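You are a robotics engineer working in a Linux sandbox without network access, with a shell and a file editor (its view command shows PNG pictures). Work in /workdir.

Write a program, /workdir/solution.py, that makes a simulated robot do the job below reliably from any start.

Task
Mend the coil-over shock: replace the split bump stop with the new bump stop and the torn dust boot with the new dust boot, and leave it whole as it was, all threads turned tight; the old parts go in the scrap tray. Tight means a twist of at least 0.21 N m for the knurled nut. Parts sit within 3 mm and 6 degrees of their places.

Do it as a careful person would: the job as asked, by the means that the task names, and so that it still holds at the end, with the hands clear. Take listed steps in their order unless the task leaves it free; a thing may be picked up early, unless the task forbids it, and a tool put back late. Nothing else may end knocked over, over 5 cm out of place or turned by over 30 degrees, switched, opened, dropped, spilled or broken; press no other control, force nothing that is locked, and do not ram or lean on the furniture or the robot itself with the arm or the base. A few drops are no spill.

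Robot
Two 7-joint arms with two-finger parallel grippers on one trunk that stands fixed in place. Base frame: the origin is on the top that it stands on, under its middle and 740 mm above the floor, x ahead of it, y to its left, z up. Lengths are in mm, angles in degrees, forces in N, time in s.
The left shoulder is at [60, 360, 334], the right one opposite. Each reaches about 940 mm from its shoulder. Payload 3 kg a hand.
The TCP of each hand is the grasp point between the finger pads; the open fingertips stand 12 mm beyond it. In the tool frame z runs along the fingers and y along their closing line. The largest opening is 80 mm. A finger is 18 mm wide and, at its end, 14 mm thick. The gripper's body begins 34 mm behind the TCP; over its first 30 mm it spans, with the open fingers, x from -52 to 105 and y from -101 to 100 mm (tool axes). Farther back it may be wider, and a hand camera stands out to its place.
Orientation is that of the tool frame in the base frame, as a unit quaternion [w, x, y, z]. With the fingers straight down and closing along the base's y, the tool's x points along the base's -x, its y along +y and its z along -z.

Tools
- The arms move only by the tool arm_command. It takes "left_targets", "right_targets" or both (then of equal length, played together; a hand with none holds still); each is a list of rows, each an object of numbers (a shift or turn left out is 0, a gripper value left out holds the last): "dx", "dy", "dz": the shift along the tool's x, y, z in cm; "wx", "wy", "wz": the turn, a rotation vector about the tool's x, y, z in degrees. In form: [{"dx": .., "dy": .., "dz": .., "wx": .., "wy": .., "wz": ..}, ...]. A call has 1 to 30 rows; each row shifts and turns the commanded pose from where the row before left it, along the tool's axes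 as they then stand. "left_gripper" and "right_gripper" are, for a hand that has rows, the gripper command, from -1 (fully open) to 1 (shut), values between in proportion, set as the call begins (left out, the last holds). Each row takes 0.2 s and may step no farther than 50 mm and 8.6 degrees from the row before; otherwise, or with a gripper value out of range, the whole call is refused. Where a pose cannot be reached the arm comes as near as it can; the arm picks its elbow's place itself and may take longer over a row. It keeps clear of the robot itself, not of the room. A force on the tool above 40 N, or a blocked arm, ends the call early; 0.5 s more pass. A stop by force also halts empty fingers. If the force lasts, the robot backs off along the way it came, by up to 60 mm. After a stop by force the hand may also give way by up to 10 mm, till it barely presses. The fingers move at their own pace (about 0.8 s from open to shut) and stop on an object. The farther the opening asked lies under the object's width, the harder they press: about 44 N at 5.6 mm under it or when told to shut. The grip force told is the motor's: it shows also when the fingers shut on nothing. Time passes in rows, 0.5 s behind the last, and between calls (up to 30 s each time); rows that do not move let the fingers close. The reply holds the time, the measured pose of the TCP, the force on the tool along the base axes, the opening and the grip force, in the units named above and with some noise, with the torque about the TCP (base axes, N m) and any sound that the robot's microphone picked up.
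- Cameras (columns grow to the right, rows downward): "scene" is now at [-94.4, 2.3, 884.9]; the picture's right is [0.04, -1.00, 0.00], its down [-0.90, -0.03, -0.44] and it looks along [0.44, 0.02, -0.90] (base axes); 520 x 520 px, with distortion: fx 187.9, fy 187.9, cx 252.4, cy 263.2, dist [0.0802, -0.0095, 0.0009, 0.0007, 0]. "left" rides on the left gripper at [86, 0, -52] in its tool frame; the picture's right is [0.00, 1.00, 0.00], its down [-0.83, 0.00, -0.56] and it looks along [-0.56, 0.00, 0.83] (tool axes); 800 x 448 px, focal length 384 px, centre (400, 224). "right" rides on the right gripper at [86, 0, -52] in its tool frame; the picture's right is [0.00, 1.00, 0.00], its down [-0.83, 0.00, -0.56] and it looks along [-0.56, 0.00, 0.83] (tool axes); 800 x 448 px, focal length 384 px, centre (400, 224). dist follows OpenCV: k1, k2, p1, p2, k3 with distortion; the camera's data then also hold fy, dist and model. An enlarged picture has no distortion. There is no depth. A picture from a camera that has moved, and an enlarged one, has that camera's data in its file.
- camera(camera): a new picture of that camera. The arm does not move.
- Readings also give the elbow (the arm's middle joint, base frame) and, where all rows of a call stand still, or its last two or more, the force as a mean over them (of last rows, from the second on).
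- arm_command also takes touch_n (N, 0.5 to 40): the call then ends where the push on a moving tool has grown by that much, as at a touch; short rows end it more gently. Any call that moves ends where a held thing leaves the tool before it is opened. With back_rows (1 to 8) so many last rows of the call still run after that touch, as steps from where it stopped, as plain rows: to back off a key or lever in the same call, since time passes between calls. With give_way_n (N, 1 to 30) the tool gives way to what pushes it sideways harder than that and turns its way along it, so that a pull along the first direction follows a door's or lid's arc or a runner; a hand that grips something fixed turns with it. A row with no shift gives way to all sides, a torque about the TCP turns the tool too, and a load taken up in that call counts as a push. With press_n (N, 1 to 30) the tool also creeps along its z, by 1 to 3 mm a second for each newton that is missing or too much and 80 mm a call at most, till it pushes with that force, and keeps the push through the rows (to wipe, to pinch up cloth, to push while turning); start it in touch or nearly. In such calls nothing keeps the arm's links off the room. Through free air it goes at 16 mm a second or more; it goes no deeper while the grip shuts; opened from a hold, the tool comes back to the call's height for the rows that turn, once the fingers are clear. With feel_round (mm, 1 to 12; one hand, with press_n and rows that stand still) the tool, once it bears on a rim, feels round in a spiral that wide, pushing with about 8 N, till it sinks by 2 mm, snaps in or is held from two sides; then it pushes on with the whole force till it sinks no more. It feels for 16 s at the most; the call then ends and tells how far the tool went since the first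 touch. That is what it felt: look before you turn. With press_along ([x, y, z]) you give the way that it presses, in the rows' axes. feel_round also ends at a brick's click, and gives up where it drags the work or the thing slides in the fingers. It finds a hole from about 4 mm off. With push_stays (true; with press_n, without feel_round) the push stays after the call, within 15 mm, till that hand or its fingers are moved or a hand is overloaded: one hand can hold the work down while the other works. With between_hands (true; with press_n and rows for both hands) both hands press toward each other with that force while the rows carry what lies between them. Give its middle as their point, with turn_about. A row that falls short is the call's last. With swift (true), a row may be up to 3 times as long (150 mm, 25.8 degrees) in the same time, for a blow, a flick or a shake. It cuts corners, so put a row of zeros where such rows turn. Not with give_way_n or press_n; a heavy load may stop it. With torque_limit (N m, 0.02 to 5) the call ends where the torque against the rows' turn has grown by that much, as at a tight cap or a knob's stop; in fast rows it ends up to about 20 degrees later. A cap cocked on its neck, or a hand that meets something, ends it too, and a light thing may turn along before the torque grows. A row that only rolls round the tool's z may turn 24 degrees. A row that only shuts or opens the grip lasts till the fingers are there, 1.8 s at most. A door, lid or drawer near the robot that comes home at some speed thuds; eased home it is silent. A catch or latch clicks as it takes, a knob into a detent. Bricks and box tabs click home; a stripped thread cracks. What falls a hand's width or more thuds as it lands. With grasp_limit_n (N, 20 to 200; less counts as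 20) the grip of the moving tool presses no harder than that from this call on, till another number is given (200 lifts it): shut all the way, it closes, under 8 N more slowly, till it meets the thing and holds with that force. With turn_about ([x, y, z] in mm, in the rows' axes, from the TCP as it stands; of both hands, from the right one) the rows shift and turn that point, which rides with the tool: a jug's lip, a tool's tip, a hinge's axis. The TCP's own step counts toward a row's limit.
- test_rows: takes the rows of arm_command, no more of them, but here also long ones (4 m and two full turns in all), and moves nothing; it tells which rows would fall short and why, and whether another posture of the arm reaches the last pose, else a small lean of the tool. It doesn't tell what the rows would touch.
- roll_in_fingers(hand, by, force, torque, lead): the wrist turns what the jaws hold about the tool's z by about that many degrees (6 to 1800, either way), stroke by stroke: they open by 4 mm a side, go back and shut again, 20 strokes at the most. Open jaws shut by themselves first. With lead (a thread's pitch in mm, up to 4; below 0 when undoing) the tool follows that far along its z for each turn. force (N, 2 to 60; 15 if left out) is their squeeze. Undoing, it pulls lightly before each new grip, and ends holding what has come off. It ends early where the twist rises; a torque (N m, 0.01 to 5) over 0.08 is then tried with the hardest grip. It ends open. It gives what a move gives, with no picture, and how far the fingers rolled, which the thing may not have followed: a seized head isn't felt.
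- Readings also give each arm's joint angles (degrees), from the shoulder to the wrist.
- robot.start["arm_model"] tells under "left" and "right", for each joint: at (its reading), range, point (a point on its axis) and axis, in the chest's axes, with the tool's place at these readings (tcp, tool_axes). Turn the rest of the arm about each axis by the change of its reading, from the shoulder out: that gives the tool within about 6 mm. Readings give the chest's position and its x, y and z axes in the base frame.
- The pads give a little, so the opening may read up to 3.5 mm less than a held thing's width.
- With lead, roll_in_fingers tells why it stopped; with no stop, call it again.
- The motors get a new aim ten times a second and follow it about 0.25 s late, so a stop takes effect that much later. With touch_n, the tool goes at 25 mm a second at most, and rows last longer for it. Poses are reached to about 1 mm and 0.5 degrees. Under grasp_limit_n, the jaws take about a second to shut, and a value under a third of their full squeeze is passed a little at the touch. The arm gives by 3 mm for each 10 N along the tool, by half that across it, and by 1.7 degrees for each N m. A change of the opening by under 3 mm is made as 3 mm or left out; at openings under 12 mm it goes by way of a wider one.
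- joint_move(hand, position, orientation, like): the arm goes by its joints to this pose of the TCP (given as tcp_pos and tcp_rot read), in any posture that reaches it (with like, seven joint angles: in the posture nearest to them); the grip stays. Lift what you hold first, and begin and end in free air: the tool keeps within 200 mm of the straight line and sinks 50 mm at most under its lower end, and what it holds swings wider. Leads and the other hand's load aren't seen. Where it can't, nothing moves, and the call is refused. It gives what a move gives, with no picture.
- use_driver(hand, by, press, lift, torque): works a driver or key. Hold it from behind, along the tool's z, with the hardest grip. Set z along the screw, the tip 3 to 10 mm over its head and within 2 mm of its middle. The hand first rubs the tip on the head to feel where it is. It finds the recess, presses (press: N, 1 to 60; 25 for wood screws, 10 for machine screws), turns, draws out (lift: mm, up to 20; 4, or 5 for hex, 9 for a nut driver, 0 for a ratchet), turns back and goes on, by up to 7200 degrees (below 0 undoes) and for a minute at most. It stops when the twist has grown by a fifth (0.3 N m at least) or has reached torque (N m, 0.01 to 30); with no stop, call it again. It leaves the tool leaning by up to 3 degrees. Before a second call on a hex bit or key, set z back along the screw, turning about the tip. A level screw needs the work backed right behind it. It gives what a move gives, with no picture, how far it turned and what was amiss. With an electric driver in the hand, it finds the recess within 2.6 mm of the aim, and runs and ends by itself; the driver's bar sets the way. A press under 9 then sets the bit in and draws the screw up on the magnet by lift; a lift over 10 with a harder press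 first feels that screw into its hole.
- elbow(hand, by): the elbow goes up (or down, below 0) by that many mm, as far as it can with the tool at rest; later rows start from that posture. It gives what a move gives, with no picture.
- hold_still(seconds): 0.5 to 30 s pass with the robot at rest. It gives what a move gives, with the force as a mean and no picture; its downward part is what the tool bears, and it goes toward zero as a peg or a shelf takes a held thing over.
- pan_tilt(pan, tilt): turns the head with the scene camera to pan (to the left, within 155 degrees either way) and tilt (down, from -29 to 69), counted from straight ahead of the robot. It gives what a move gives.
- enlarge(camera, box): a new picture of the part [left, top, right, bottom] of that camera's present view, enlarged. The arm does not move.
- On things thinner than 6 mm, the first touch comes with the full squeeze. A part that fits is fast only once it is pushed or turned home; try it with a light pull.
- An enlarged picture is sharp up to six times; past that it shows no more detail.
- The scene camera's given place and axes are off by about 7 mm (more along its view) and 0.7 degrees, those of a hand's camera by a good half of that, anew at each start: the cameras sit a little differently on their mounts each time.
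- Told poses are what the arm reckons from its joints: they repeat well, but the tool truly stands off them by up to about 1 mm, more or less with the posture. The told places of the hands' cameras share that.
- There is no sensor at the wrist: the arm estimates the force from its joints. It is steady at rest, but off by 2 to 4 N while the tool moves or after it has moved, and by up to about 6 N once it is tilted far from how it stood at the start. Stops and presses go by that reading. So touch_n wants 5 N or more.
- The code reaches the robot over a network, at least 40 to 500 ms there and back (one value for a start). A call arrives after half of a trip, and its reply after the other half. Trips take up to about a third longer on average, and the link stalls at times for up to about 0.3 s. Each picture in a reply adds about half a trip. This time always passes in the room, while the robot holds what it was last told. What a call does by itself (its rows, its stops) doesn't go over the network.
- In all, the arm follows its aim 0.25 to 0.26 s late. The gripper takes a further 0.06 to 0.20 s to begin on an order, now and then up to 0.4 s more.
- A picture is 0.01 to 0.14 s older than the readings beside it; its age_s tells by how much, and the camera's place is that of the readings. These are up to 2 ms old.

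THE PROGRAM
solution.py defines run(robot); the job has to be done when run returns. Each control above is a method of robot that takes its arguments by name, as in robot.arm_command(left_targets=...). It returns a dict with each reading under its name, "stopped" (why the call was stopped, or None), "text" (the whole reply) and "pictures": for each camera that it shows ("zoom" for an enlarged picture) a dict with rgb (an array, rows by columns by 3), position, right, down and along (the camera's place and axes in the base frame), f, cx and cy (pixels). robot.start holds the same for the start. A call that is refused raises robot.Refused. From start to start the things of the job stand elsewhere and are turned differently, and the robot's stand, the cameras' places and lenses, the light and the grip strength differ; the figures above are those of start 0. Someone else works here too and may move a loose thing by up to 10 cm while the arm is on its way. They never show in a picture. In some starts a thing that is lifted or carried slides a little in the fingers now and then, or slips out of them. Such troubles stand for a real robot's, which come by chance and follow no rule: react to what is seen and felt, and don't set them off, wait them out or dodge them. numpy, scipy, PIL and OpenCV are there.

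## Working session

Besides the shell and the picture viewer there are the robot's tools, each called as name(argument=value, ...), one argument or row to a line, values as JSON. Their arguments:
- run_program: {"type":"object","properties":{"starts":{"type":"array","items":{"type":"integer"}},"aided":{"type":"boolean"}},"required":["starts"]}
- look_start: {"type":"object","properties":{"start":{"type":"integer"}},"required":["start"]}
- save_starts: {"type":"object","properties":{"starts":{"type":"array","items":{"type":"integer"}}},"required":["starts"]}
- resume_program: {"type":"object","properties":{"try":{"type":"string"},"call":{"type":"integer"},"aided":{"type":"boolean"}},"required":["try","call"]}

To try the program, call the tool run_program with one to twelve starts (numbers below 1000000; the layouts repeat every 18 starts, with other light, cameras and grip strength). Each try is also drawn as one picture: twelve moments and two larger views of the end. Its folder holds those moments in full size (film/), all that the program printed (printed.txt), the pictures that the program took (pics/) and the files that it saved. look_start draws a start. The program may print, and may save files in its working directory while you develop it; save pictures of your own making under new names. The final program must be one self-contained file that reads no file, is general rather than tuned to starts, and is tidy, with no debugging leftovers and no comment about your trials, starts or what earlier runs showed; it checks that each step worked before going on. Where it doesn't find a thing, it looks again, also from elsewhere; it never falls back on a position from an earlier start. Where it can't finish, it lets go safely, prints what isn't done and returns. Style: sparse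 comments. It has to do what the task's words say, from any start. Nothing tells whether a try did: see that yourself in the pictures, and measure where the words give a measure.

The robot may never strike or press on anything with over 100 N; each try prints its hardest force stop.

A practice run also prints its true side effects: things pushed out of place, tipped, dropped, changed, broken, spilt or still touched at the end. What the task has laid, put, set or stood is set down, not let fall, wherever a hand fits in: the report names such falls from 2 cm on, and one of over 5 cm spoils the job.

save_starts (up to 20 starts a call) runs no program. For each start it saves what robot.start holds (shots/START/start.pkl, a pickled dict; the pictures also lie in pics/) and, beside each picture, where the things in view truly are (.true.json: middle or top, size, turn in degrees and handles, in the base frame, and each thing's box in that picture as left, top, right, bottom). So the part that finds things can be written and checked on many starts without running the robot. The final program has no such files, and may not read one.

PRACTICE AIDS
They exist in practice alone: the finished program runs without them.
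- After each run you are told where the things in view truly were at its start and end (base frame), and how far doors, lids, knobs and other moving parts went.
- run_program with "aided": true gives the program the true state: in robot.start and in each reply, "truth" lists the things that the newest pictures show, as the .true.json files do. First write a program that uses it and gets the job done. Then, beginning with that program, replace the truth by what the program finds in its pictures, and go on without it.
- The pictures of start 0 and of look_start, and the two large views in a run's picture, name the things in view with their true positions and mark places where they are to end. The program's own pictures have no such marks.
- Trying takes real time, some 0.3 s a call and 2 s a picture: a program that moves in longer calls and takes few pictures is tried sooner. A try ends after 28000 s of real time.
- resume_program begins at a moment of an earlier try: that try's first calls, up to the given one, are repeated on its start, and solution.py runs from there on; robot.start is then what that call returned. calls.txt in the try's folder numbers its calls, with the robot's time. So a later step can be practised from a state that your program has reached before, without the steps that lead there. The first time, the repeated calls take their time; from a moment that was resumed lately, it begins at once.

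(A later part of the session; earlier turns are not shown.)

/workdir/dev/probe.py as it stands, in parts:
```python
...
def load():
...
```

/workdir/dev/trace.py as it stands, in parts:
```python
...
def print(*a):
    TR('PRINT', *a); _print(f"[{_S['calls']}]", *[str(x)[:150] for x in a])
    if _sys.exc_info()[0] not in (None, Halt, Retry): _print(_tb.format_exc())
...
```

run_program(
  starts=[200,201,202,203,204,205,206,207,208,209,210,211],
)

```text
start 200: the program ran to its end; ended at 759 s after 475 calls; force stops 0; side effects: none; picture: runs/045_start200/film.png
truly, at the start (base frame, mm): new bump stop middle [294.0, -158.0, 13.0], turned -107.0 degrees; new dust boot middle [258.0, -394.0, 44.0], turned 56.0 degrees; coil spring middle [230.0, -50.0, 114.0], turned -90.0 degrees; spring top cap middle [230.0, -50.0, 169.0], turned -90.0 degrees; knurled nut middle [230.0, -50.0, 188.0], turned -90.0 degrees; w scrap top [327.0, 198.0, 4.0], turned -57.0 degrees; leaflet middle [469.0, -224.0, 133.0], turned -83.0 degrees
truly, at the end (base frame, mm): new dust boot middle [230.0, -50.0, 106.0], turned 56.0 degrees; coil spring middle [230.0, -51.0, 114.0], turned -91.0 degrees; spring top cap middle [230.0, -50.0, 168.0], turned -92.0 degrees; knurled nut middle [230.0, -50.0, 187.0], turned -47.0 degrees; split bump stop middle [348.0, 210.0, 17.0], turned -84.0 degrees; torn dust boot middle [282.0, 215.0, 48.0], turned -92.0 degrees; w scrap top [328.0, 198.0, 4.0], turned -57.0 degrees
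Done: the shock has its new bump stop and dust boot, and the old ones are in the scrap tray.

start 201: the program ran to its end; ended at 780 s after 455 calls; force stops 0; side effects: none; picture: runs/045_start201/film.png
truly, at the start (base frame, mm): new bump stop middle [277.0, -269.0, 13.0], turned -158.0 degrees; new dust boot middle [132.0, -65.0, 44.0], turned -141.0 degrees; coil spring middle [330.0, 0.0, 114.0], turned -90.0 degrees; spring top cap middle [330.0, 0.0, 169.0], turned -90.0 degrees; knurled nut middle [330.0, 0.0, 188.0], turned -90.0 degrees; torn dust boot middle [330.0, 0.0, 106.0], turned -90.0 degrees; w scrap top [296.0, 263.0, 4.0], turned -102.0 degrees; leaflet middle [587.0, -244.0, 133.0], turned -84.0 degrees
truly, at the end (base frame, mm): new dust boot middle [330.0, 1.0, 106.0], turned -139.0 degrees; coil spring middle [329.0, 0.0, 114.0], turned -90.0 degrees; spring top cap middle [330.0, 0.0, 168.0], turned -89.0 degrees; knurled nut middle [330.0, 0.0, 187.0], turned 2.0 degrees; split bump stop middle [321.0, 258.0, 17.0], turned -130.0 degrees; torn dust boot middle [257.0, 230.0, 48.0], turned -91.0 degrees
Done: the shock has its new bump stop and dust boot, and the old ones are in the scrap tray.

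start 202: the program ran to its end; ended at 991 s after 520 calls; force stops 0; side effects: none; picture: runs/045_start202/film.png
truly, at the start (base frame, mm): new bump stop middle [457.0, 63.0, 13.0], turned 19.0 degrees; new dust boot middle [278.0, -192.0, 44.0], turned -31.0 degrees; coil spring middle [330.0, 0.0, 114.0], turned -90.0 degrees; spring top cap middle [330.0, 0.0, 169.0], turned -90.0 degrees; knurled nut middle [330.0, 0.0, 188.0], turned -90.0 degrees; torn dust boot middle [330.0, 0.0, 106.0], turned -90.0 degrees; w scrap top [433.0, 284.0, 4.0], turned -120.0 degrees; leaflet middle [601.0, -142.0, 133.0], turned -90.0 degrees
truly, at the end (base frame, mm): new dust boot middle [330.0, 0.0, 106.0], turned -32.0 degrees; coil spring middle [331.0, 0.0, 114.0], turned -91.0 degrees; spring top cap middle [330.0, 0.0, 168.0], turned -92.0 degrees; knurled nut middle [330.0, 0.0, 187.0], turned -50.0 degrees; split bump stop middle [436.0, 286.0, 17.0], turned -86.0 degrees; torn dust boot middle [383.0, 264.0, 48.0], turned -94.0 degrees
Trying again to fit the new bump stop: the fingers did not close on it
Done: the shock has its new bump stop and dust boot, and the old ones are in the scrap tray.

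start 203: the program ran to its end; ended at 955 s after 484 calls; force stops 0; side effects: none; picture: runs/045_start203/film.png
truly, at the start (base frame, mm): new bump stop middle [214.0, -341.0, 13.0], turned -20.0 degrees; new dust boot middle [311.0, -220.0, 44.0], turned -64.0 degrees; coil spring middle [280.0, -50.0, 114.0], turned -90.0 degrees; spring top cap middle [280.0, -50.0, 169.0], turned -90.0 degrees; knurled nut middle [280.0, -50.0, 188.0], turned -90.0 degrees; torn dust boot middle [280.0, -50.0, 106.0], turned -90.0 degrees; w scrap top [225.0, 117.0, 4.0], turned -54.0 degrees; leaflet middle [526.0, -234.0, 133.0], turned -100.0 degrees
truly, at the end (base frame, mm): new dust boot middle [280.0, -50.0, 106.0], turned -62.0 degrees; coil spring middle [280.0, -50.0, 114.0], turned -94.0 degrees; spring top cap middle [280.0, -50.0, 168.0], turned -87.0 degrees; knurled nut middle [280.0, -50.0, 187.0], turned 24.0 degrees; split bump stop middle [227.0, 117.0, 17.0], turned -103.0 degrees; torn dust boot middle [171.0, 132.0, 48.0], turned -108.0 degrees; w scrap top [225.0, 117.0, 4.0], turned -54.0 degrees
Done: the shock has its new bump stop and dust boot, and the old ones are in the scrap tray.

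start 204: the program ran to its end; ended at 443 s after 208 calls; force stops 0; side effects: w strut spring on the floor; picture: runs/045_start204/film.png
truly, at the start (base frame, mm): new bump stop middle [416.0, -87.0, 13.0], turned 127.0 degrees; new dust boot middle [303.0, -270.0, 44.0], turned -110.0 degrees; coil spring middle [330.0, 0.0, 114.0], turned -90.0 degrees; spring top cap middle [330.0, 0.0, 169.0], turned -90.0 degrees; knurled nut middle [330.0, 0.0, 188.0], turned -90.0 degrees; torn dust boot middle [330.0, 0.0, 106.0], turned -90.0 degrees; w scrap top [241.0, 262.0, 4.0], turned -91.0 degrees; leaflet middle [596.0, -250.0, 133.0], turned -86.0 degrees
truly, at the end (base frame, mm): new bump stop middle [416.0, -87.0, 13.0], turned 127.0 degrees; new dust boot middle [303.0, -270.0, 44.0], turned -110.0 degrees; spring top cap middle [224.0, -149.0, 11.0], turned 6.0 degrees; knurled nut middle [466.0, 104.0, 8.0], turned 180.0 degrees; torn dust boot middle [330.0, 0.0, 106.0], turned -90.0 degrees; w scrap top [241.0, 262.0, 4.0], turned -91.0 degrees
Trying again to take off the coil spring: it slipped out of the fingers
Stopped: could not find the coil spring. Not done: take off the coil spring; put the torn dust boot in the scrap tray; put the split bump stop in the scrap tray; fit the new bump stop; fit the new dust boot; fit the coil spring; fit the spring top cap; screw the knurled nut tight; look into the scrap tray; check that the torn dust boot is in the scrap tray; check that the split bump stop is in the scrap tray; draw the hands back

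start 205: the program ran to its end; ended at 730 s after 454 calls; force stops 0; side effects: none; picture: runs/045_start205/film.png
truly, at the start (base frame, mm): new bump stop middle [295.0, -267.0, 13.0], turned 86.0 degrees; new dust boot middle [376.0, -211.0, 44.0], turned -62.0 degrees; coil spring middle [330.0, 0.0, 114.0], turned -90.0 degrees; spring top cap middle [330.0, 0.0, 169.0], turned -90.0 degrees; knurled nut middle [330.0, 0.0, 188.0], turned -90.0 degrees; torn dust boot middle [330.0, 0.0, 106.0], turned -90.0 degrees; w scrap top [450.0, 291.0, 4.0], turned -130.0 degrees; leaflet middle [603.0, -178.0, 133.0], turned -92.0 degrees
truly, at the end (base frame, mm): new dust boot middle [330.0, 0.0, 106.0], turned -66.0 degrees; coil spring middle [330.0, 0.0, 114.0], turned -90.0 degrees; spring top cap middle [331.0, 0.0, 168.0], turned -89.0 degrees; knurled nut middle [330.0, 0.0, 187.0], turned -11.0 degrees; split bump stop middle [469.0, 277.0, 17.0], turned -27.0 degrees; torn dust boot middle [398.0, 281.0, 48.0], turned -93.0 degrees
Done: the shock has its new bump stop and dust boot, and the old ones are in the scrap tray.

start 206: the program ran to its end; ended at 728 s after 464 calls; force stops 0; side effects: none; picture: runs/045_start206/film.png
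truly, at the start (base frame, mm): new bump stop middle [426.0, -296.0, 13.0], turned -108.0 degrees; new dust boot middle [376.0, -146.0, 44.0], turned 48.0 degrees; coil spring middle [330.0, 0.0, 114.0], turned -90.0 degrees; spring top cap middle [330.0, 0.0, 169.0], turned -90.0 degrees; knurled nut middle [330.0, 0.0, 188.0], turned -90.0 degrees; torn dust boot middle [330.0, 0.0, 106.0], turned -90.0 degrees; w scrap top [362.0, 304.0, 4.0], turned -108.0 degrees; leaflet middle [586.0, -95.0, 133.0], turned -93.0 degrees; scrap tray middle [362.0, 304.0, 18.0], turned -108.0 degrees
truly, at the end (base frame, mm): new dust boot middle [330.0, 0.0, 106.0], turned 42.0 degrees; coil spring middle [331.0, 0.0, 114.0], turned -90.0 degrees; spring top cap middle [331.0, 0.0, 168.0], turned -91.0 degrees; knurled nut middle [330.0, 0.0, 187.0], turned -72.0 degrees; split bump stop middle [394.0, 323.0, 17.0], turned -35.0 degrees; torn dust boot middle [321.0, 275.0, 48.0], turned 6.0 degrees
Done: the shock has its new bump stop and dust boot, and the old ones are in the scrap tray.

start 207: the program ran to its end; ended at 924 s after 551 calls; force stops 0; side effects: none; picture: runs/045_start207/film.png
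truly, at the start (base frame, mm): new bump stop middle [465.0, -147.0, 13.0], turned -26.0 degrees; new dust boot middle [340.0, -341.0, 44.0], turned -3.0 degrees; coil spring middle [330.0, -100.0, 114.0], turned -90.0 degrees; spring top cap middle [330.0, -100.0, 169.0], turned -90.0 degrees; knurled nut middle [330.0, -100.0, 188.0], turned -90.0 degrees; torn dust boot middle [330.0, -100.0, 106.0], turned -90.0 degrees; w scrap top [271.0, 207.0, 4.0], turned -100.0 degrees; leaflet middle [614.0, -350.0, 133.0], turned -90.0 degrees
truly, at the end (base frame, mm): new dust boot middle [329.0, -100.0, 106.0], turned -5.0 degrees; coil spring middle [330.0, -99.0, 114.0], turned -92.0 degrees; spring top cap middle [330.0, -100.0, 168.0], turned -91.0 degrees; knurled nut middle [330.0, -100.0, 187.0], turned -62.0 degrees; split bump stop middle [296.0, 202.0, 17.0], turned -117.0 degrees; torn dust boot middle [233.0, 173.0, 48.0], turned -92.0 degrees; leaflet middle [614.0, -350.0, 133.0], turned -90.0 degrees
Done: the shock has its new bump stop and dust boot, and the old ones are in the scrap tray.

start 208: the program ran to its end; ended at 710 s after 450 calls; force stops 0; side effects: none; picture: runs/045_start208/film.png
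truly, at the start (base frame, mm): new bump stop middle [322.0, -408.0, 13.0], turned 90.0 degrees; new dust boot middle [311.0, -123.0, 44.0], turned 152.0 degrees; coil spring middle [330.0, 0.0, 114.0], turned -90.0 degrees; spring top cap middle [330.0, 0.0, 169.0], turned -90.0 degrees; knurled nut middle [330.0, 0.0, 188.0], turned -90.0 degrees; torn dust boot middle [330.0, 0.0, 106.0], turned -90.0 degrees; w scrap top [256.0, 235.0, 4.0], turned -60.0 degrees; leaflet middle [536.0, -269.0, 133.0], turned -102.0 degrees
truly, at the end (base frame, mm): new dust boot middle [330.0, 0.0, 106.0], turned 150.0 degrees; coil spring middle [330.0, 0.0, 114.0], turned -90.0 degrees; spring top cap middle [330.0, 0.0, 168.0], turned -91.0 degrees; knurled nut middle [330.0, 0.0, 187.0], turned -56.0 degrees; split bump stop middle [277.0, 247.0, 17.0], turned -93.0 degrees; torn dust boot middle [213.0, 254.0, 48.0], turned -87.0 degrees; w scrap top [256.0, 236.0, 4.0], turned -60.0 degrees
Done: the shock has its new bump stop and dust boot, and the old ones are in the scrap tray.

start 209: the program ran to its end; ended at 1005 s after 527 calls; force stops 0; side effects: none; picture: runs/045_start209/film.png
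truly, at the start (base frame, mm): new bump stop middle [426.0, 144.0, 13.0], turned -11.0 degrees; new dust boot middle [329.0, -145.0, 44.0], turned -166.0 degrees; coil spring middle [330.0, 100.0, 114.0], turned -90.0 degrees; spring top cap middle [330.0, 100.0, 169.0], turned -90.0 degrees; knurled nut middle [330.0, 100.0, 188.0], turned -90.0 degrees; torn dust boot middle [330.0, 100.0, 106.0], turned -90.0 degrees; w scrap top [343.0, 288.0, 4.0], turned -98.0 degrees; leaflet middle [573.0, -95.0, 133.0], turned -87.0 degrees; scrap tray middle [343.0, 288.0, 18.0], turned -98.0 degrees
truly, at the end (base frame, mm): new dust boot middle [330.0, 101.0, 106.0], turned -167.0 degrees; coil spring middle [330.0, 100.0, 114.0], turned -90.0 degrees; spring top cap middle [330.0, 100.0, 168.0], turned -157.0 degrees; knurled nut middle [330.0, 100.0, 187.0], turned -63.0 degrees; split bump stop middle [369.0, 286.0, 17.0], turned -68.0 degrees; torn dust boot middle [308.0, 248.0, 48.0], turned 15.0 degrees
Trying again to fit the new bump stop: the fingers met something
Trying again to fit the spring top cap: it slipped out of the fingers
Done: the shock has its new bump stop and dust boot, and the old ones are in the scrap tray.

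start 210: the program ran to its end; ended at 1008 s after 577 calls; force stops 0; side effects: none; picture: runs/045_start210/film.png
truly, at the start (base frame, mm): new bump stop middle [293.0, -82.0, 13.0], turned 116.0 degrees; new dust boot middle [151.0, 28.0, 44.0], turned 71.0 degrees; coil spring middle [330.0, 100.0, 114.0], turned -90.0 degrees; spring top cap middle [330.0, 100.0, 169.0], turned -90.0 degrees; knurled nut middle [330.0, 100.0, 188.0], turned -90.0 degrees; torn dust boot middle [330.0, 100.0, 106.0], turned -90.0 degrees; w scrap top [387.0, 397.0, 4.0], turned -105.0 degrees; leaflet middle [603.0, -7.0, 133.0], turned -89.0 degrees
truly, at the end (base frame, mm): new dust boot middle [330.0, 100.0, 106.0], turned 69.0 degrees; coil spring middle [331.0, 99.0, 114.0], turned -90.0 degrees; spring top cap middle [330.0, 100.0, 168.0], turned 123.0 degrees; knurled nut middle [330.0, 100.0, 187.0], turned -98.0 degrees; split bump stop middle [411.0, 392.0, 17.0], turned -61.0 degrees; torn dust boot middle [349.0, 363.0, 48.0], turned -89.0 degrees
Trying again to take off the spring top cap: it slipped out of the fingers
Trying again to put the torn dust boot in the scrap tray: it slipped out of the fingers
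Trying again to fit the spring top cap: it slipped out of the fingers
Trying again to fit the spring top cap: it slipped out of the fingers
Trying again to screw the knurled nut tight: it slipped out of the fingers
Trying again to screw the knurled nut tight: something is in the way
Trying again to screw the knurled nut tight: it slipped out of the fingers
Done: the shock has its new bump stop and dust boot, and the old ones are in the scrap tray.

start 211: the program ran to its end; ended at 782 s after 457 calls; force stops 0; side effects: none; picture: runs/045_start211/film.png
truly, at the start (base frame, mm): new bump stop middle [416.0, -55.0, 13.0], turned 105.0 degrees; new dust boot middle [247.0, 119.0, 44.0], turned -6.0 degrees; coil spring middle [330.0, 50.0, 114.0], turned -90.0 degrees; spring top cap middle [330.0, 50.0, 169.0], turned -90.0 degrees; knurled nut middle [330.0, 50.0, 188.0], turned -90.0 degrees; torn dust boot middle [330.0, 50.0, 106.0], turned -90.0 degrees; w scrap top [304.0, 252.0, 4.0], turned -90.0 degrees
truly, at the end (base frame, mm): new dust boot middle [330.0, 50.0, 106.0], turned -8.0 degrees; coil spring middle [330.0, 50.0, 114.0], turned -89.0 degrees; spring top cap middle [330.0, 50.0, 168.0], turned -95.0 degrees; knurled nut middle [330.0, 50.0, 187.0], turned -65.0 degrees; split bump stop middle [307.0, 254.0, 17.0], turned -72.0 degrees; torn dust boot middle [268.0, 207.0, 48.0], turned -84.0 degrees; w scrap top [304.0, 252.0, 4.0], turned -90.0 degrees
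Done: the shock has its new bump stop and dust boot, and the old ones are in the scrap tray.
```

View /workdir/runs/045_start204/film.png

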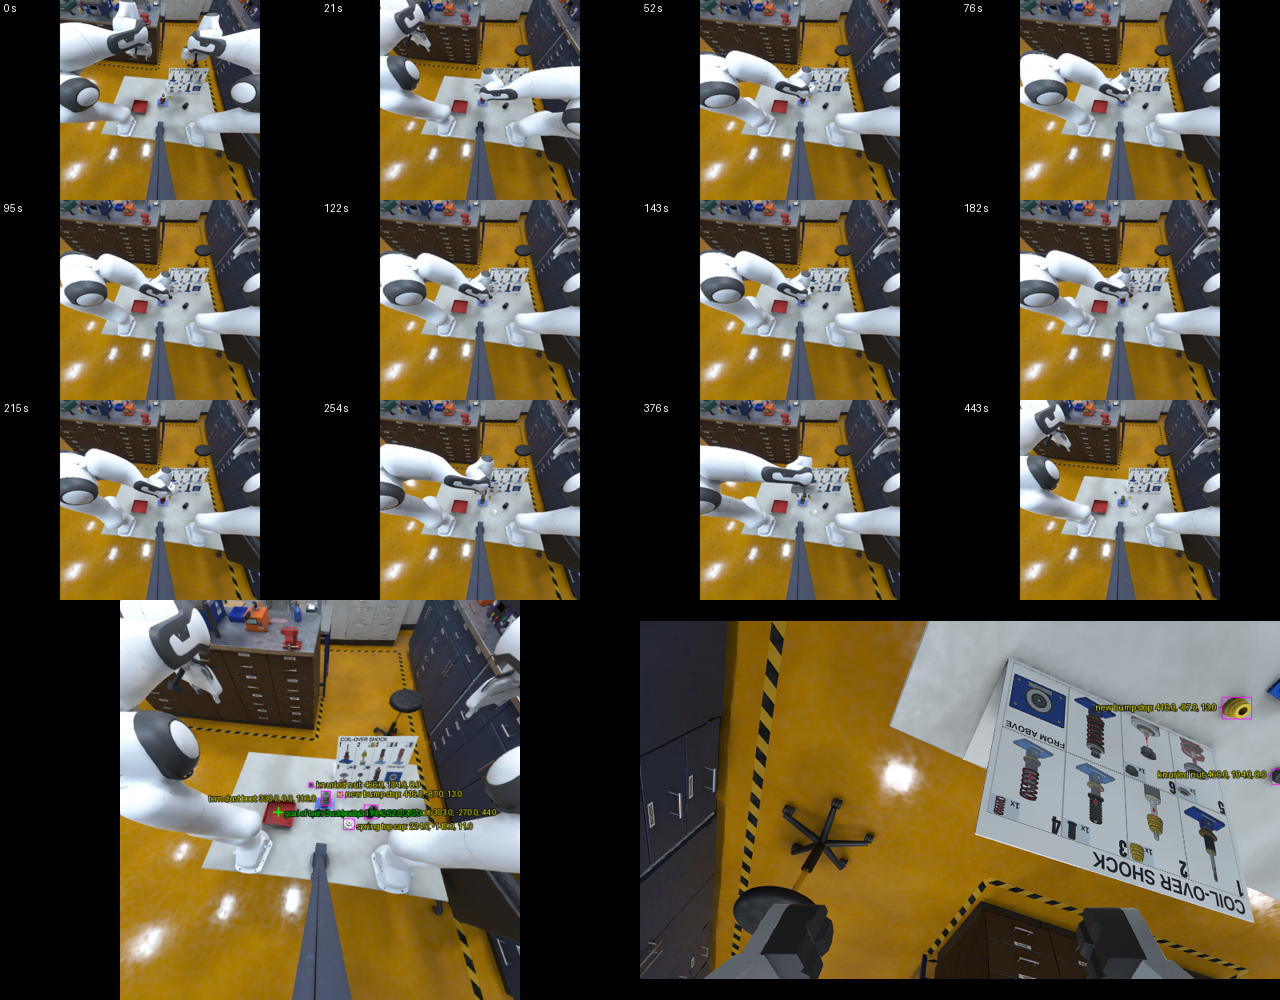

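```bash
cd /workdir; ls runs/045_start204 runs/045_start204/pics | tr '\n' ' '; echo; sed -n 125,175p runs/045_start204/calls.txt | cut -c1-220
```

```text
runs/045_start204: calls.txt film film.png pics printed.txt solution.py  runs/045_start204/pics: 000_left.json 000_left.png 000_right.json 000_right.png 000_scene.json 000_scene.png 003_zoom.json 003_zoom.png 008_right.json 008_right.png 011_right.json 011_right.png 013_right.json 013_right.png 016_right.json 016_right.png 018_right.json 018_right.png 023_left.json 023_left.png 026_left.json 026_left.png 028_left.json 028_left.png 031_left.json 031_left.png 033_left.json 033_left.png 037_zoom.json 037_zoom.png 038_zoom.json 038_zoom.png 039_zoom.json 039_zoom.png 040_zoom.json 040_zoom.png 041_zoom.json 041_zoom.png 042_zoom.json 042_zoom.png 046_left.json 046_left.png 050_left.json 050_left.png 059_left.json 059_left.png 068_left.json 068_left.png 077_left.json 077_left.png 086_left.json 086_left.png 095_left.json 095_left.png 106_left.json 106_left.png 116_left.json 116_left.png 122_left.json 122_left.png 124_left.json 124_left.png 130_left.json 130_left.png 131_left.json 131_left.png 134_left.json 134_left.png 138_left.json 138_left.png 142_left.json 142_left.png 148_left.json 148_left.png 150_left.json 150_left.png 155_left.json 155_left.png 156_left.json 156_left.png 158_left.json 158_left.png 163_left.json 163_left.png 167_left.json 167_left.png 172_left.json 172_left.png 181_left.json 181_left.png 182_left.json 182_left.png 184_left.json 184_left.png 188_left.json 188_left.png 191_left.json 191_left.png 194_left.json 194_left.png 196_left.json 196_left.png 197_left.json 197_left.png 201_zoom.json 201_zoom.png 202_zoom.json 202_zoom.png 203_zoom.json 203_zoom.png 204_zoom.json 204_zoom.png 205_zoom.json 205_zoom.png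 206_zoom.json 206_zoom.png 210_left.json 210_left.png 213_left.json 213_left.png 216_left.json 216_left.png 220_left.json 220_left.png 228_left.json 228_left.png 231_left.json 231_left.png 236_right.json 236_right.png 240_left.json 240_left.png 
125 215.3 s arm_command
126 218.7 s arm_command
127 219.9 s arm_command
128 220.0 s camera
129 220.2 s camera
130 221.2 s arm_command
131 221.4 s camera
132 225.2 s arm_command
133 226.2 s arm_command
134 227.3 s arm_command
135 227.5 s camera
136 228.7 s arm_command
137 229.8 s arm_command
138 231.6 s arm_command
139 231.6 s camera
140 233.6 s arm_command
141 234.4 s arm_command
142 237.3 s arm_command
143 239.1 s arm_command
144 239.2 s camera
145 240.2 s arm_command
146 241.0 s arm_command
147 241.8 s arm_command
148 242.6 s arm_command
149 243.4 s arm_command
150 244.2 s arm_command
151 248.2 s arm_command
152 248.3 s camera
153 248.5 s camera
154 251.1 s arm_command
155 251.2 s camera
156 254.4 s arm_command
157 256.3 s arm_command
158 256.4 s camera
159 258.5 s arm_command
160 259.3 s arm_command
161 259.4 s camera
162 274.9 s arm_command
163 275.0 s camera
164 278.8 s arm_command
165 278.9 s camera
166 280.0 s camera
167 284.1 s arm_command
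168 285.2 s hold_still
169 286.0 s arm_command
170 286.1 s enlarge
171 286.2 s enlarge
172 286.4 s enlarge
173 286.5 s enlarge
174 286.6 s enlarge
175 286.8 s enlarge
```

```bash
cd /workdir; python3 - <<'P'
from PIL import Image, ImageDraw
import json, numpy as np
names=['172','181','182','184','188','191','194','196','197']
W,H=533,298
im=Image.new('RGB',(W*3,H*3))
for i,n in enumerate(names):
    p=f'runs/045_start204/pics/{n}_left'
    a=Image.open(p+'.png').resize((W,H)); d=json.load(open(p+'.json'))
    pos=np.array(d['position']); R=np.array([d['right'],d['down'],d['along']]).T
    tcp=pos+R@np.array([0,42.2,91.6])
    ImageDraw.Draw(a).text((5,5),f"{n} {tcp.round()}",fill=(255,0,255)); print(n,tcp.round(1),np.round(d['along'],2))
    im.paste(a,((i%3)*W,(i//3)*H))
im.save('/tmp/m204.png')
P
```

```text
172 [329.3   1.1 161.9] [-0.13 -0.55 -0.83]
181 [329.1   1.3 257. ] [-0.13 -0.54 -0.83]
182 [329.1   1.2 257. ] [-0.13 -0.54 -0.83]
184 [329.4   1.4 302.1] [-0.13 -0.54 -0.83]
188 [418.3 162.7 311.2] [-0.13 -0.55 -0.83]
191 [418.5 162.9 310.7] [-0.13 -0.55 -0.83]
194 [328.5   1.  227.8] [-0.13 -0.55 -0.83]
196 [329.4   1.2 227.8] [ 0.47 -0.3  -0.83]
197 [329.4   1.2 227.8] [ 0.47 -0.3  -0.83]
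```

View /tmp/m204.png

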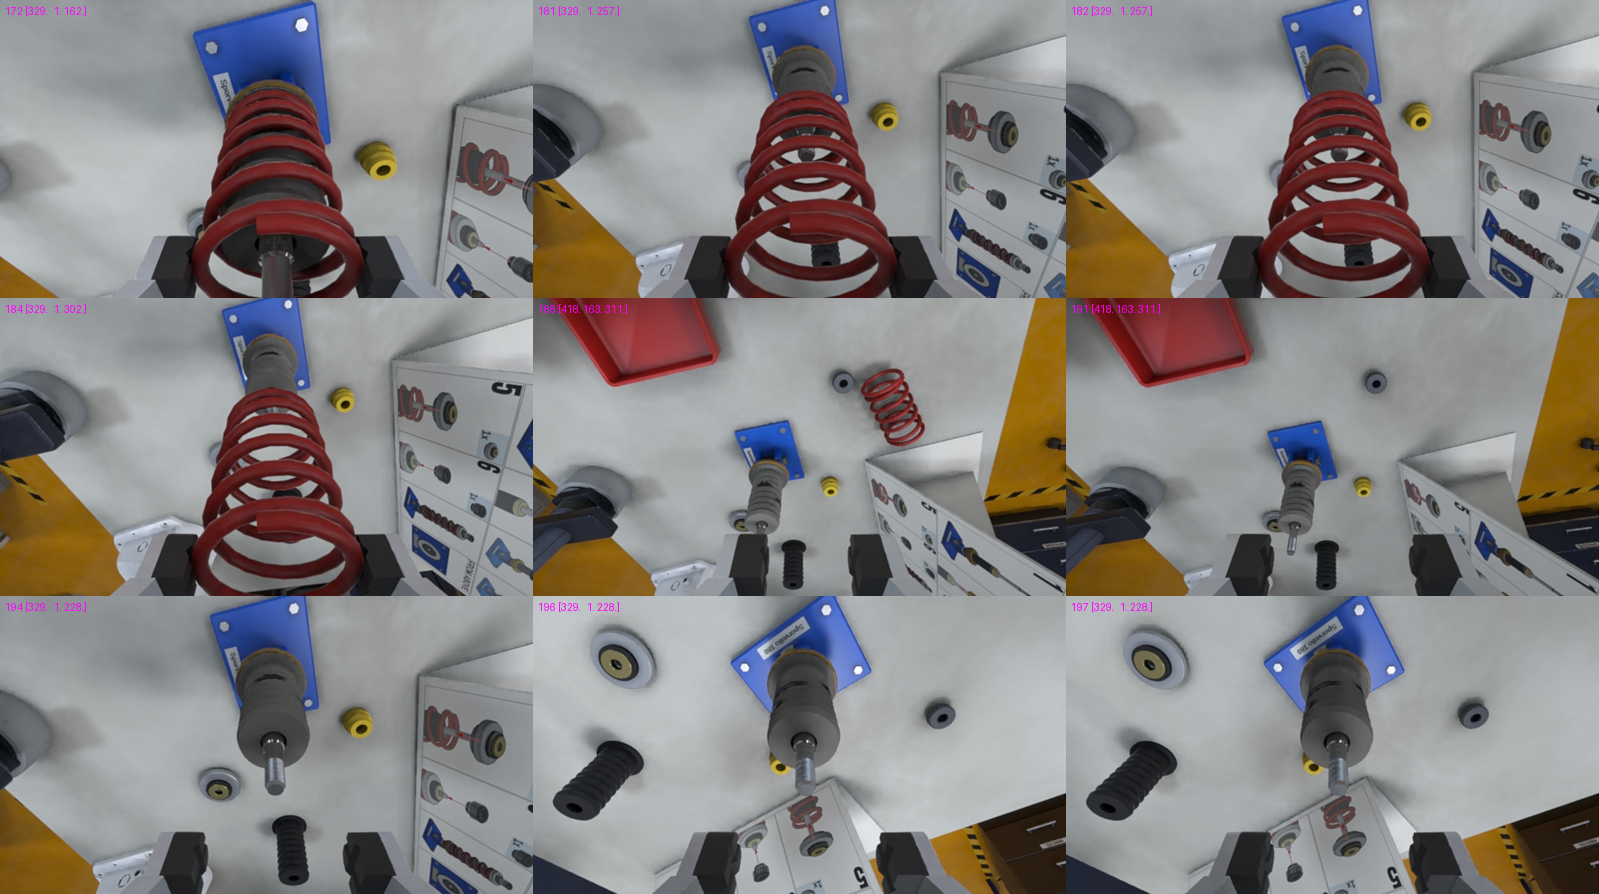

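```bash
cd /workdir; cat src/d_parts.py | sed -n 60,139p; sed -n 60,101p src/d_z_models.py
```

```text
        points, tangents = [], []
        for (r, z), (next_r, next_z) in zip(self.corners, np.roll(self.corners, -1, 0)):
            out, forward = circle(np.linspace(0, 2 * np.pi, int(16 + 1.5 * r) * (r > 0), endpoint=False))
            points.append(r * out + z * UP)
            tangents.append(forward)
            if abs(next_z - z) < 2:
                continue
            flare = (next_r - r) / (next_z - z)
            cosine = (r + flare * (eye[2] - z)) / (length(eye[:2]) + 1e-6)
            if abs(cosine) < 1:
                count = int(abs(next_z - z) / 2)
                heights = (np.arange(count)[:, None] + 0.5) / count * (next_z - z)
                for out in circle(np.arctan2(eye[1], eye[0]) + np.array([-1, 1]) * np.arccos(cosine))[0]:
                    points.append(r * out + z * UP + heights * (flare * out + UP))
                    tangents.append(np.tile(flare * out + UP, (count, 1)))
        return np.vstack(points), np.vstack(tangents)


class Coil:
    """A right-handed wire helix, given by its height after so many turns."""
    yaws, spin = range(0, 360, 30), 20

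    def __init__(self, radius, wire, turns, heights):
        self.radius, self.wire, self.turns, self.heights = radius, wire, turns, heights
        self.corners = np.array([[radius + wire, heights[0] - wire], [radius + wire, heights[-1] + wire]])

    def contains(self, points):
        turns = bearing(points)[..., None] / 360 % 1 + np.arange(self.turns[-1])
        rise = np.abs(points[..., 2:] - np.interp(turns, self.turns, self.heights, right=-99)).min(-1)
        return np.hypot(length(points[..., :2]) - self.radius, rise) < self.wire - 0.4

    def likenesses(self, pose):
        pitch = (self.heights[2] - self.heights[1]) / (self.turns[2] - self.turns[1])
        angles = [angle for angle in range(-200, 201, 40) if angle and pose.tilt > 20]
        return [pose.moved(pose.axis * pitch * angle / 360, turn(pose.axis * angle), pose.foot) for angle in angles]

    def edges(self, eye):
        turns = np.arange(0, self.turns[-1], 0.025)
        out, _ = circle(2 * np.pi * turns)
        middle = self.radius * out + np.outer(np.interp(turns, self.turns, self.heights), UP)
        tangents = np.gradient(middle, axis=0)
        side = np.cross(tangents, middle - eye)
        side *= self.wire / length(side)[:, None]
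        return np.vstack([middle + side, middle - side]), np.vstack([tangents, tangents])


class Frame:
    """Straight edges round closed outlines, with a solid box under them."""

    def __init__(self, *outlines, spacing=4, box=(0, 0, 0)):
        self.box = np.array(box) - 0.5
        points, tangents = [], []
        for outline in map(np.array, outlines):
            for start, end in zip(outline, np.roll(outline, -1, 0)):
                count = max(1, int(length(end - start) / spacing))
                points.append(start + np.outer((np.arange(count) + 0.5) / count, end - start))
                tangents.append(np.tile(end - start, (count, 1)))
        self.points, self.tangents = np.vstack(points), np.vstack(tangents)

    def contains(self, points):
        return (np.abs(points) < self.box).all(-1)

    def edges(self, eye):
        return self.points, self.tangents


class Group:
    """Shapes on one axis, each at its height."""

    def __init__(self, *members, filling):
        self.members, self.filling = members, filling

    def contains(self, points):
        return np.any([shape.contains(points - z * UP) for shape, z in self.members + ((self.filling, 0),)], 0)

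    def edges(self, eye):
        points, tangents = zip(*(shape.edges(eye - z * UP) for shape, z in self.members))
        return np.vstack([own + z * UP for own, (_, z) in zip(points, self.members)]), np.vstack(tangents)




# Tints are bounds on red/green, green/blue and brightness, against the grey of the bench.
ANY = 0, 99
RED = (1.45, 99), (0.7, 1.2), ANY
BLUE = ANY, (0, 0.72), ANY
PALE = (0.85, 1.15), (0.85, 1.15), (0.6, 99)

NUT = Part("knurled nut", Lathe((5.2, 0), (10.3, 0.6), (10.3, 5), (14.75, 5.8), (14.75, 15.1), (13.65, 16),
                                (6.25, 16), (5.15, 15)),
           tint=((0.85, 1.2), (0.8, 1.05), (0, 0.85)),
           height=16, radius=15, seat=180, grip=13.5, waist=10.5, width=30, lean=0, force=25, tipping=50)
CAP = Part("spring top cap", Lathe((5.3, 0), (22.5, 0.5), (22.5, 5), (29, 6), (29, 12), (28, 13), (18, 13.9),
                                   (18, 18), (13.5, 19), (14, 20.8), (5.3, 21)),
           tint=((0.85, 1.3), (0.8, 1.8), ANY),
           height=21, radius=29, seat=158, grip=18.5, waist=10, width=57.5, lean=0, force=30, tipping=74)
SPRING = Part("coil spring", Coil(26, 2.75, (0, 0.8, 5.7, 6.5), (3, 3.5, 94.5, 95)), tint=RED,
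              height=98, radius=29, seat=65, grip=97, waist=86, width=58, lean=0, force=25, tipping=22)
OLD_BOOT = Part("torn dust boot", Lathe((0, 0), (19, 0), (29, 0), (29, 3), (22, 3), (22, 83.5), (20.7, 87),
                                        (7.8, 87), (0, 87)),
                tint=((0.9, 1.3), (0.9, 1.15), (0.2, 0.75)),
                height=87, radius=29, seat=62, grip=73, waist=70, width=44, lean=43, force=20, tipping=27, soft=True)
OLD_STOP = Part("split bump stop", Lathe((7, 0), (14.5, 0), (16, 1.5), (16, 9), (13, 10.5), (15, 12.5), (15, 17),
                                         (11.6, 18.5), (12.9, 20.5), (12, 26), (6.5, 26)),
                tint=((1.15, 1.9), (1.15, 1.9), (0, 0.75)),
                height=26, radius=16, seat=112, grip=17, waist=11, width=32, lean=42, force=20, tipping=44, soft=True)
NEW_BOOT = replace(OLD_BOOT, name="new dust boot", tint=((0.85, 1.2), (0.8, 1.05), (0, 0.55)))
NEW_STOP = replace(OLD_STOP, name="new bump stop", tint=((1.0, 1.35), (1.55, 99), (0.3, 99)), grip=19)
OLD_PARTS = OLD_BOOT, OLD_STOP

ROD_TIP = 190
PITCH = 1.5
COLUMN = (33, 64), (17, 112), (6, ROD_TIP)  # radius and top of the spring seat, the damper and the rod
ROD = Lathe((0, 100), (6, 100), (6, 155), (5, 155), (5, ROD_TIP), (0, ROD_TIP))
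BOLTS = rectangle(33, 48, 13)
PLATE = Frame(rectangle(45, 60, 0), rectangle(45, 60, 8), *(BOLTS[:, None] + ring(4.2, 0, 12)), box=(45, 60, 8))
WHOLE = Group((PLATE, 0), (CAP.shape, CAP.seat), (NUT.shape, NUT.seat),
              filling=Lathe((0, 8), (22, 8), (22, 50), (33, 50), (33, 66), (30, 66), (30, 160), (0, 160)))
TRAY = Frame(rectangle(87, 77, 35), rectangle(82, 72, 35), spacing=6)
LEAFLET = Frame([(-96, -210, 0), (-96, 210, 0), (57, 210, 265), (57, -210, 265)], spacing=8)
```

```bash
cd /workdir; cat > /tmp/tcps.py <<'P'
import sys,glob,json,numpy as np
run,lo,hi=sys.argv[1],int(sys.argv[2]),int(sys.argv[3])
for f in sorted(glob.glob(f'runs/{run}/pics/*_[lr]*.json')):
    n=int(f.split('/')[-1][:3])
    if lo<=n<=hi:
        d=json.load(open(f)); R=np.array([d['right'],d['down'],d['along']]).T
        t=np.array(d['position'])+R@np.array([0,42.2,91.6]); z=-0.56*R[:,1]+0.83*R[:,2]
        print(f.split('/')[-1][:-5],t.round(),'lean',round(float(np.degrees(np.arccos(min(1,-z[2]/np.linalg.norm(z))))),0))
P
python3 /tmp/tcps.py 045_start202 240 380
```

```text
240_left [435. 283.  46.] lean 30.0
245_left [434. 283.  86.] lean 30.0
249_left [458.  61. 215.] lean 0.0
252_left [459.  62.  66.] lean 12.0
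259_left [460.  62. 227.] lean 12.0
262_left [475. 122. 215.] lean 0.0
265_left [474. 122.  66.] lean 5.0
269_left [473. 122.  14.] lean 5.0
271_left [474. 122.  39.] lean 5.0
277_left [ 225. -126.  124.] lean 0.0
278_left [ 226. -126.  124.] lean 0.0
283_left [ 226. -126.   35.] lean 5.0
290_left [ 225. -126.   82.] lean 0.0
299_right [ 226. -127.  215.] lean 42.0
301_right [ 224. -125.   66.] lean 42.0
305_right [ 224. -126.   19.] lean 42.0
307_right [ 224. -126.   44.] lean 42.0
311_right [329.   1. 234.] lean 42.0
313_right [329.   0. 216.] lean 42.0
322_right [329.   0. 227.] lean 0.0
327_right [ 278. -193.  215.] lean 43.0
329_right [ 278. -193.  127.] lean 43.0
339_right [ 278. -193.   73.] lean 43.0
341_right [ 278. -193.   98.] lean 43.0
346_right [331.  -0. 287.] lean 43.0
348_right [330.  -0. 269.] lean 43.0
357_right [329.   0. 227.] lean 0.0
360_right [ 391. -181.  215.] lean 0.0
362_right [ 391. -180.  137.] lean 0.0
366_right [ 390. -180.   97.] lean 0.0
368_right [ 390. -180.  122.] lean 0.0
373_right [330.   0. 311.] lean 0.0
375_right [330.   0. 294.] lean 1.0
```

```bash
cd /workdir; python3 - <<'P'
from PIL import Image, ImageDraw
names=['249','252','259','265']
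W,H=600,336
im=Image.new('RGB',(W*2,H*2))
for i,n in enumerate(names):
    a=Image.open(f'runs/045_start202/pics/{n}_left.png').resize((W,H))
    ImageDraw.Draw(a).text((5,5),n,fill=(255,0,255)); im.paste(a,((i%2)*W,(i//2)*H))
im.save('/tmp/m202.png')
P
cat runs/045_start202/printed.txt
```

```text
Trying again to fit the new bump stop: the fingers did not close on it
Done: the shock has its new bump stop and dust boot, and the old ones are in the scrap tray.
```

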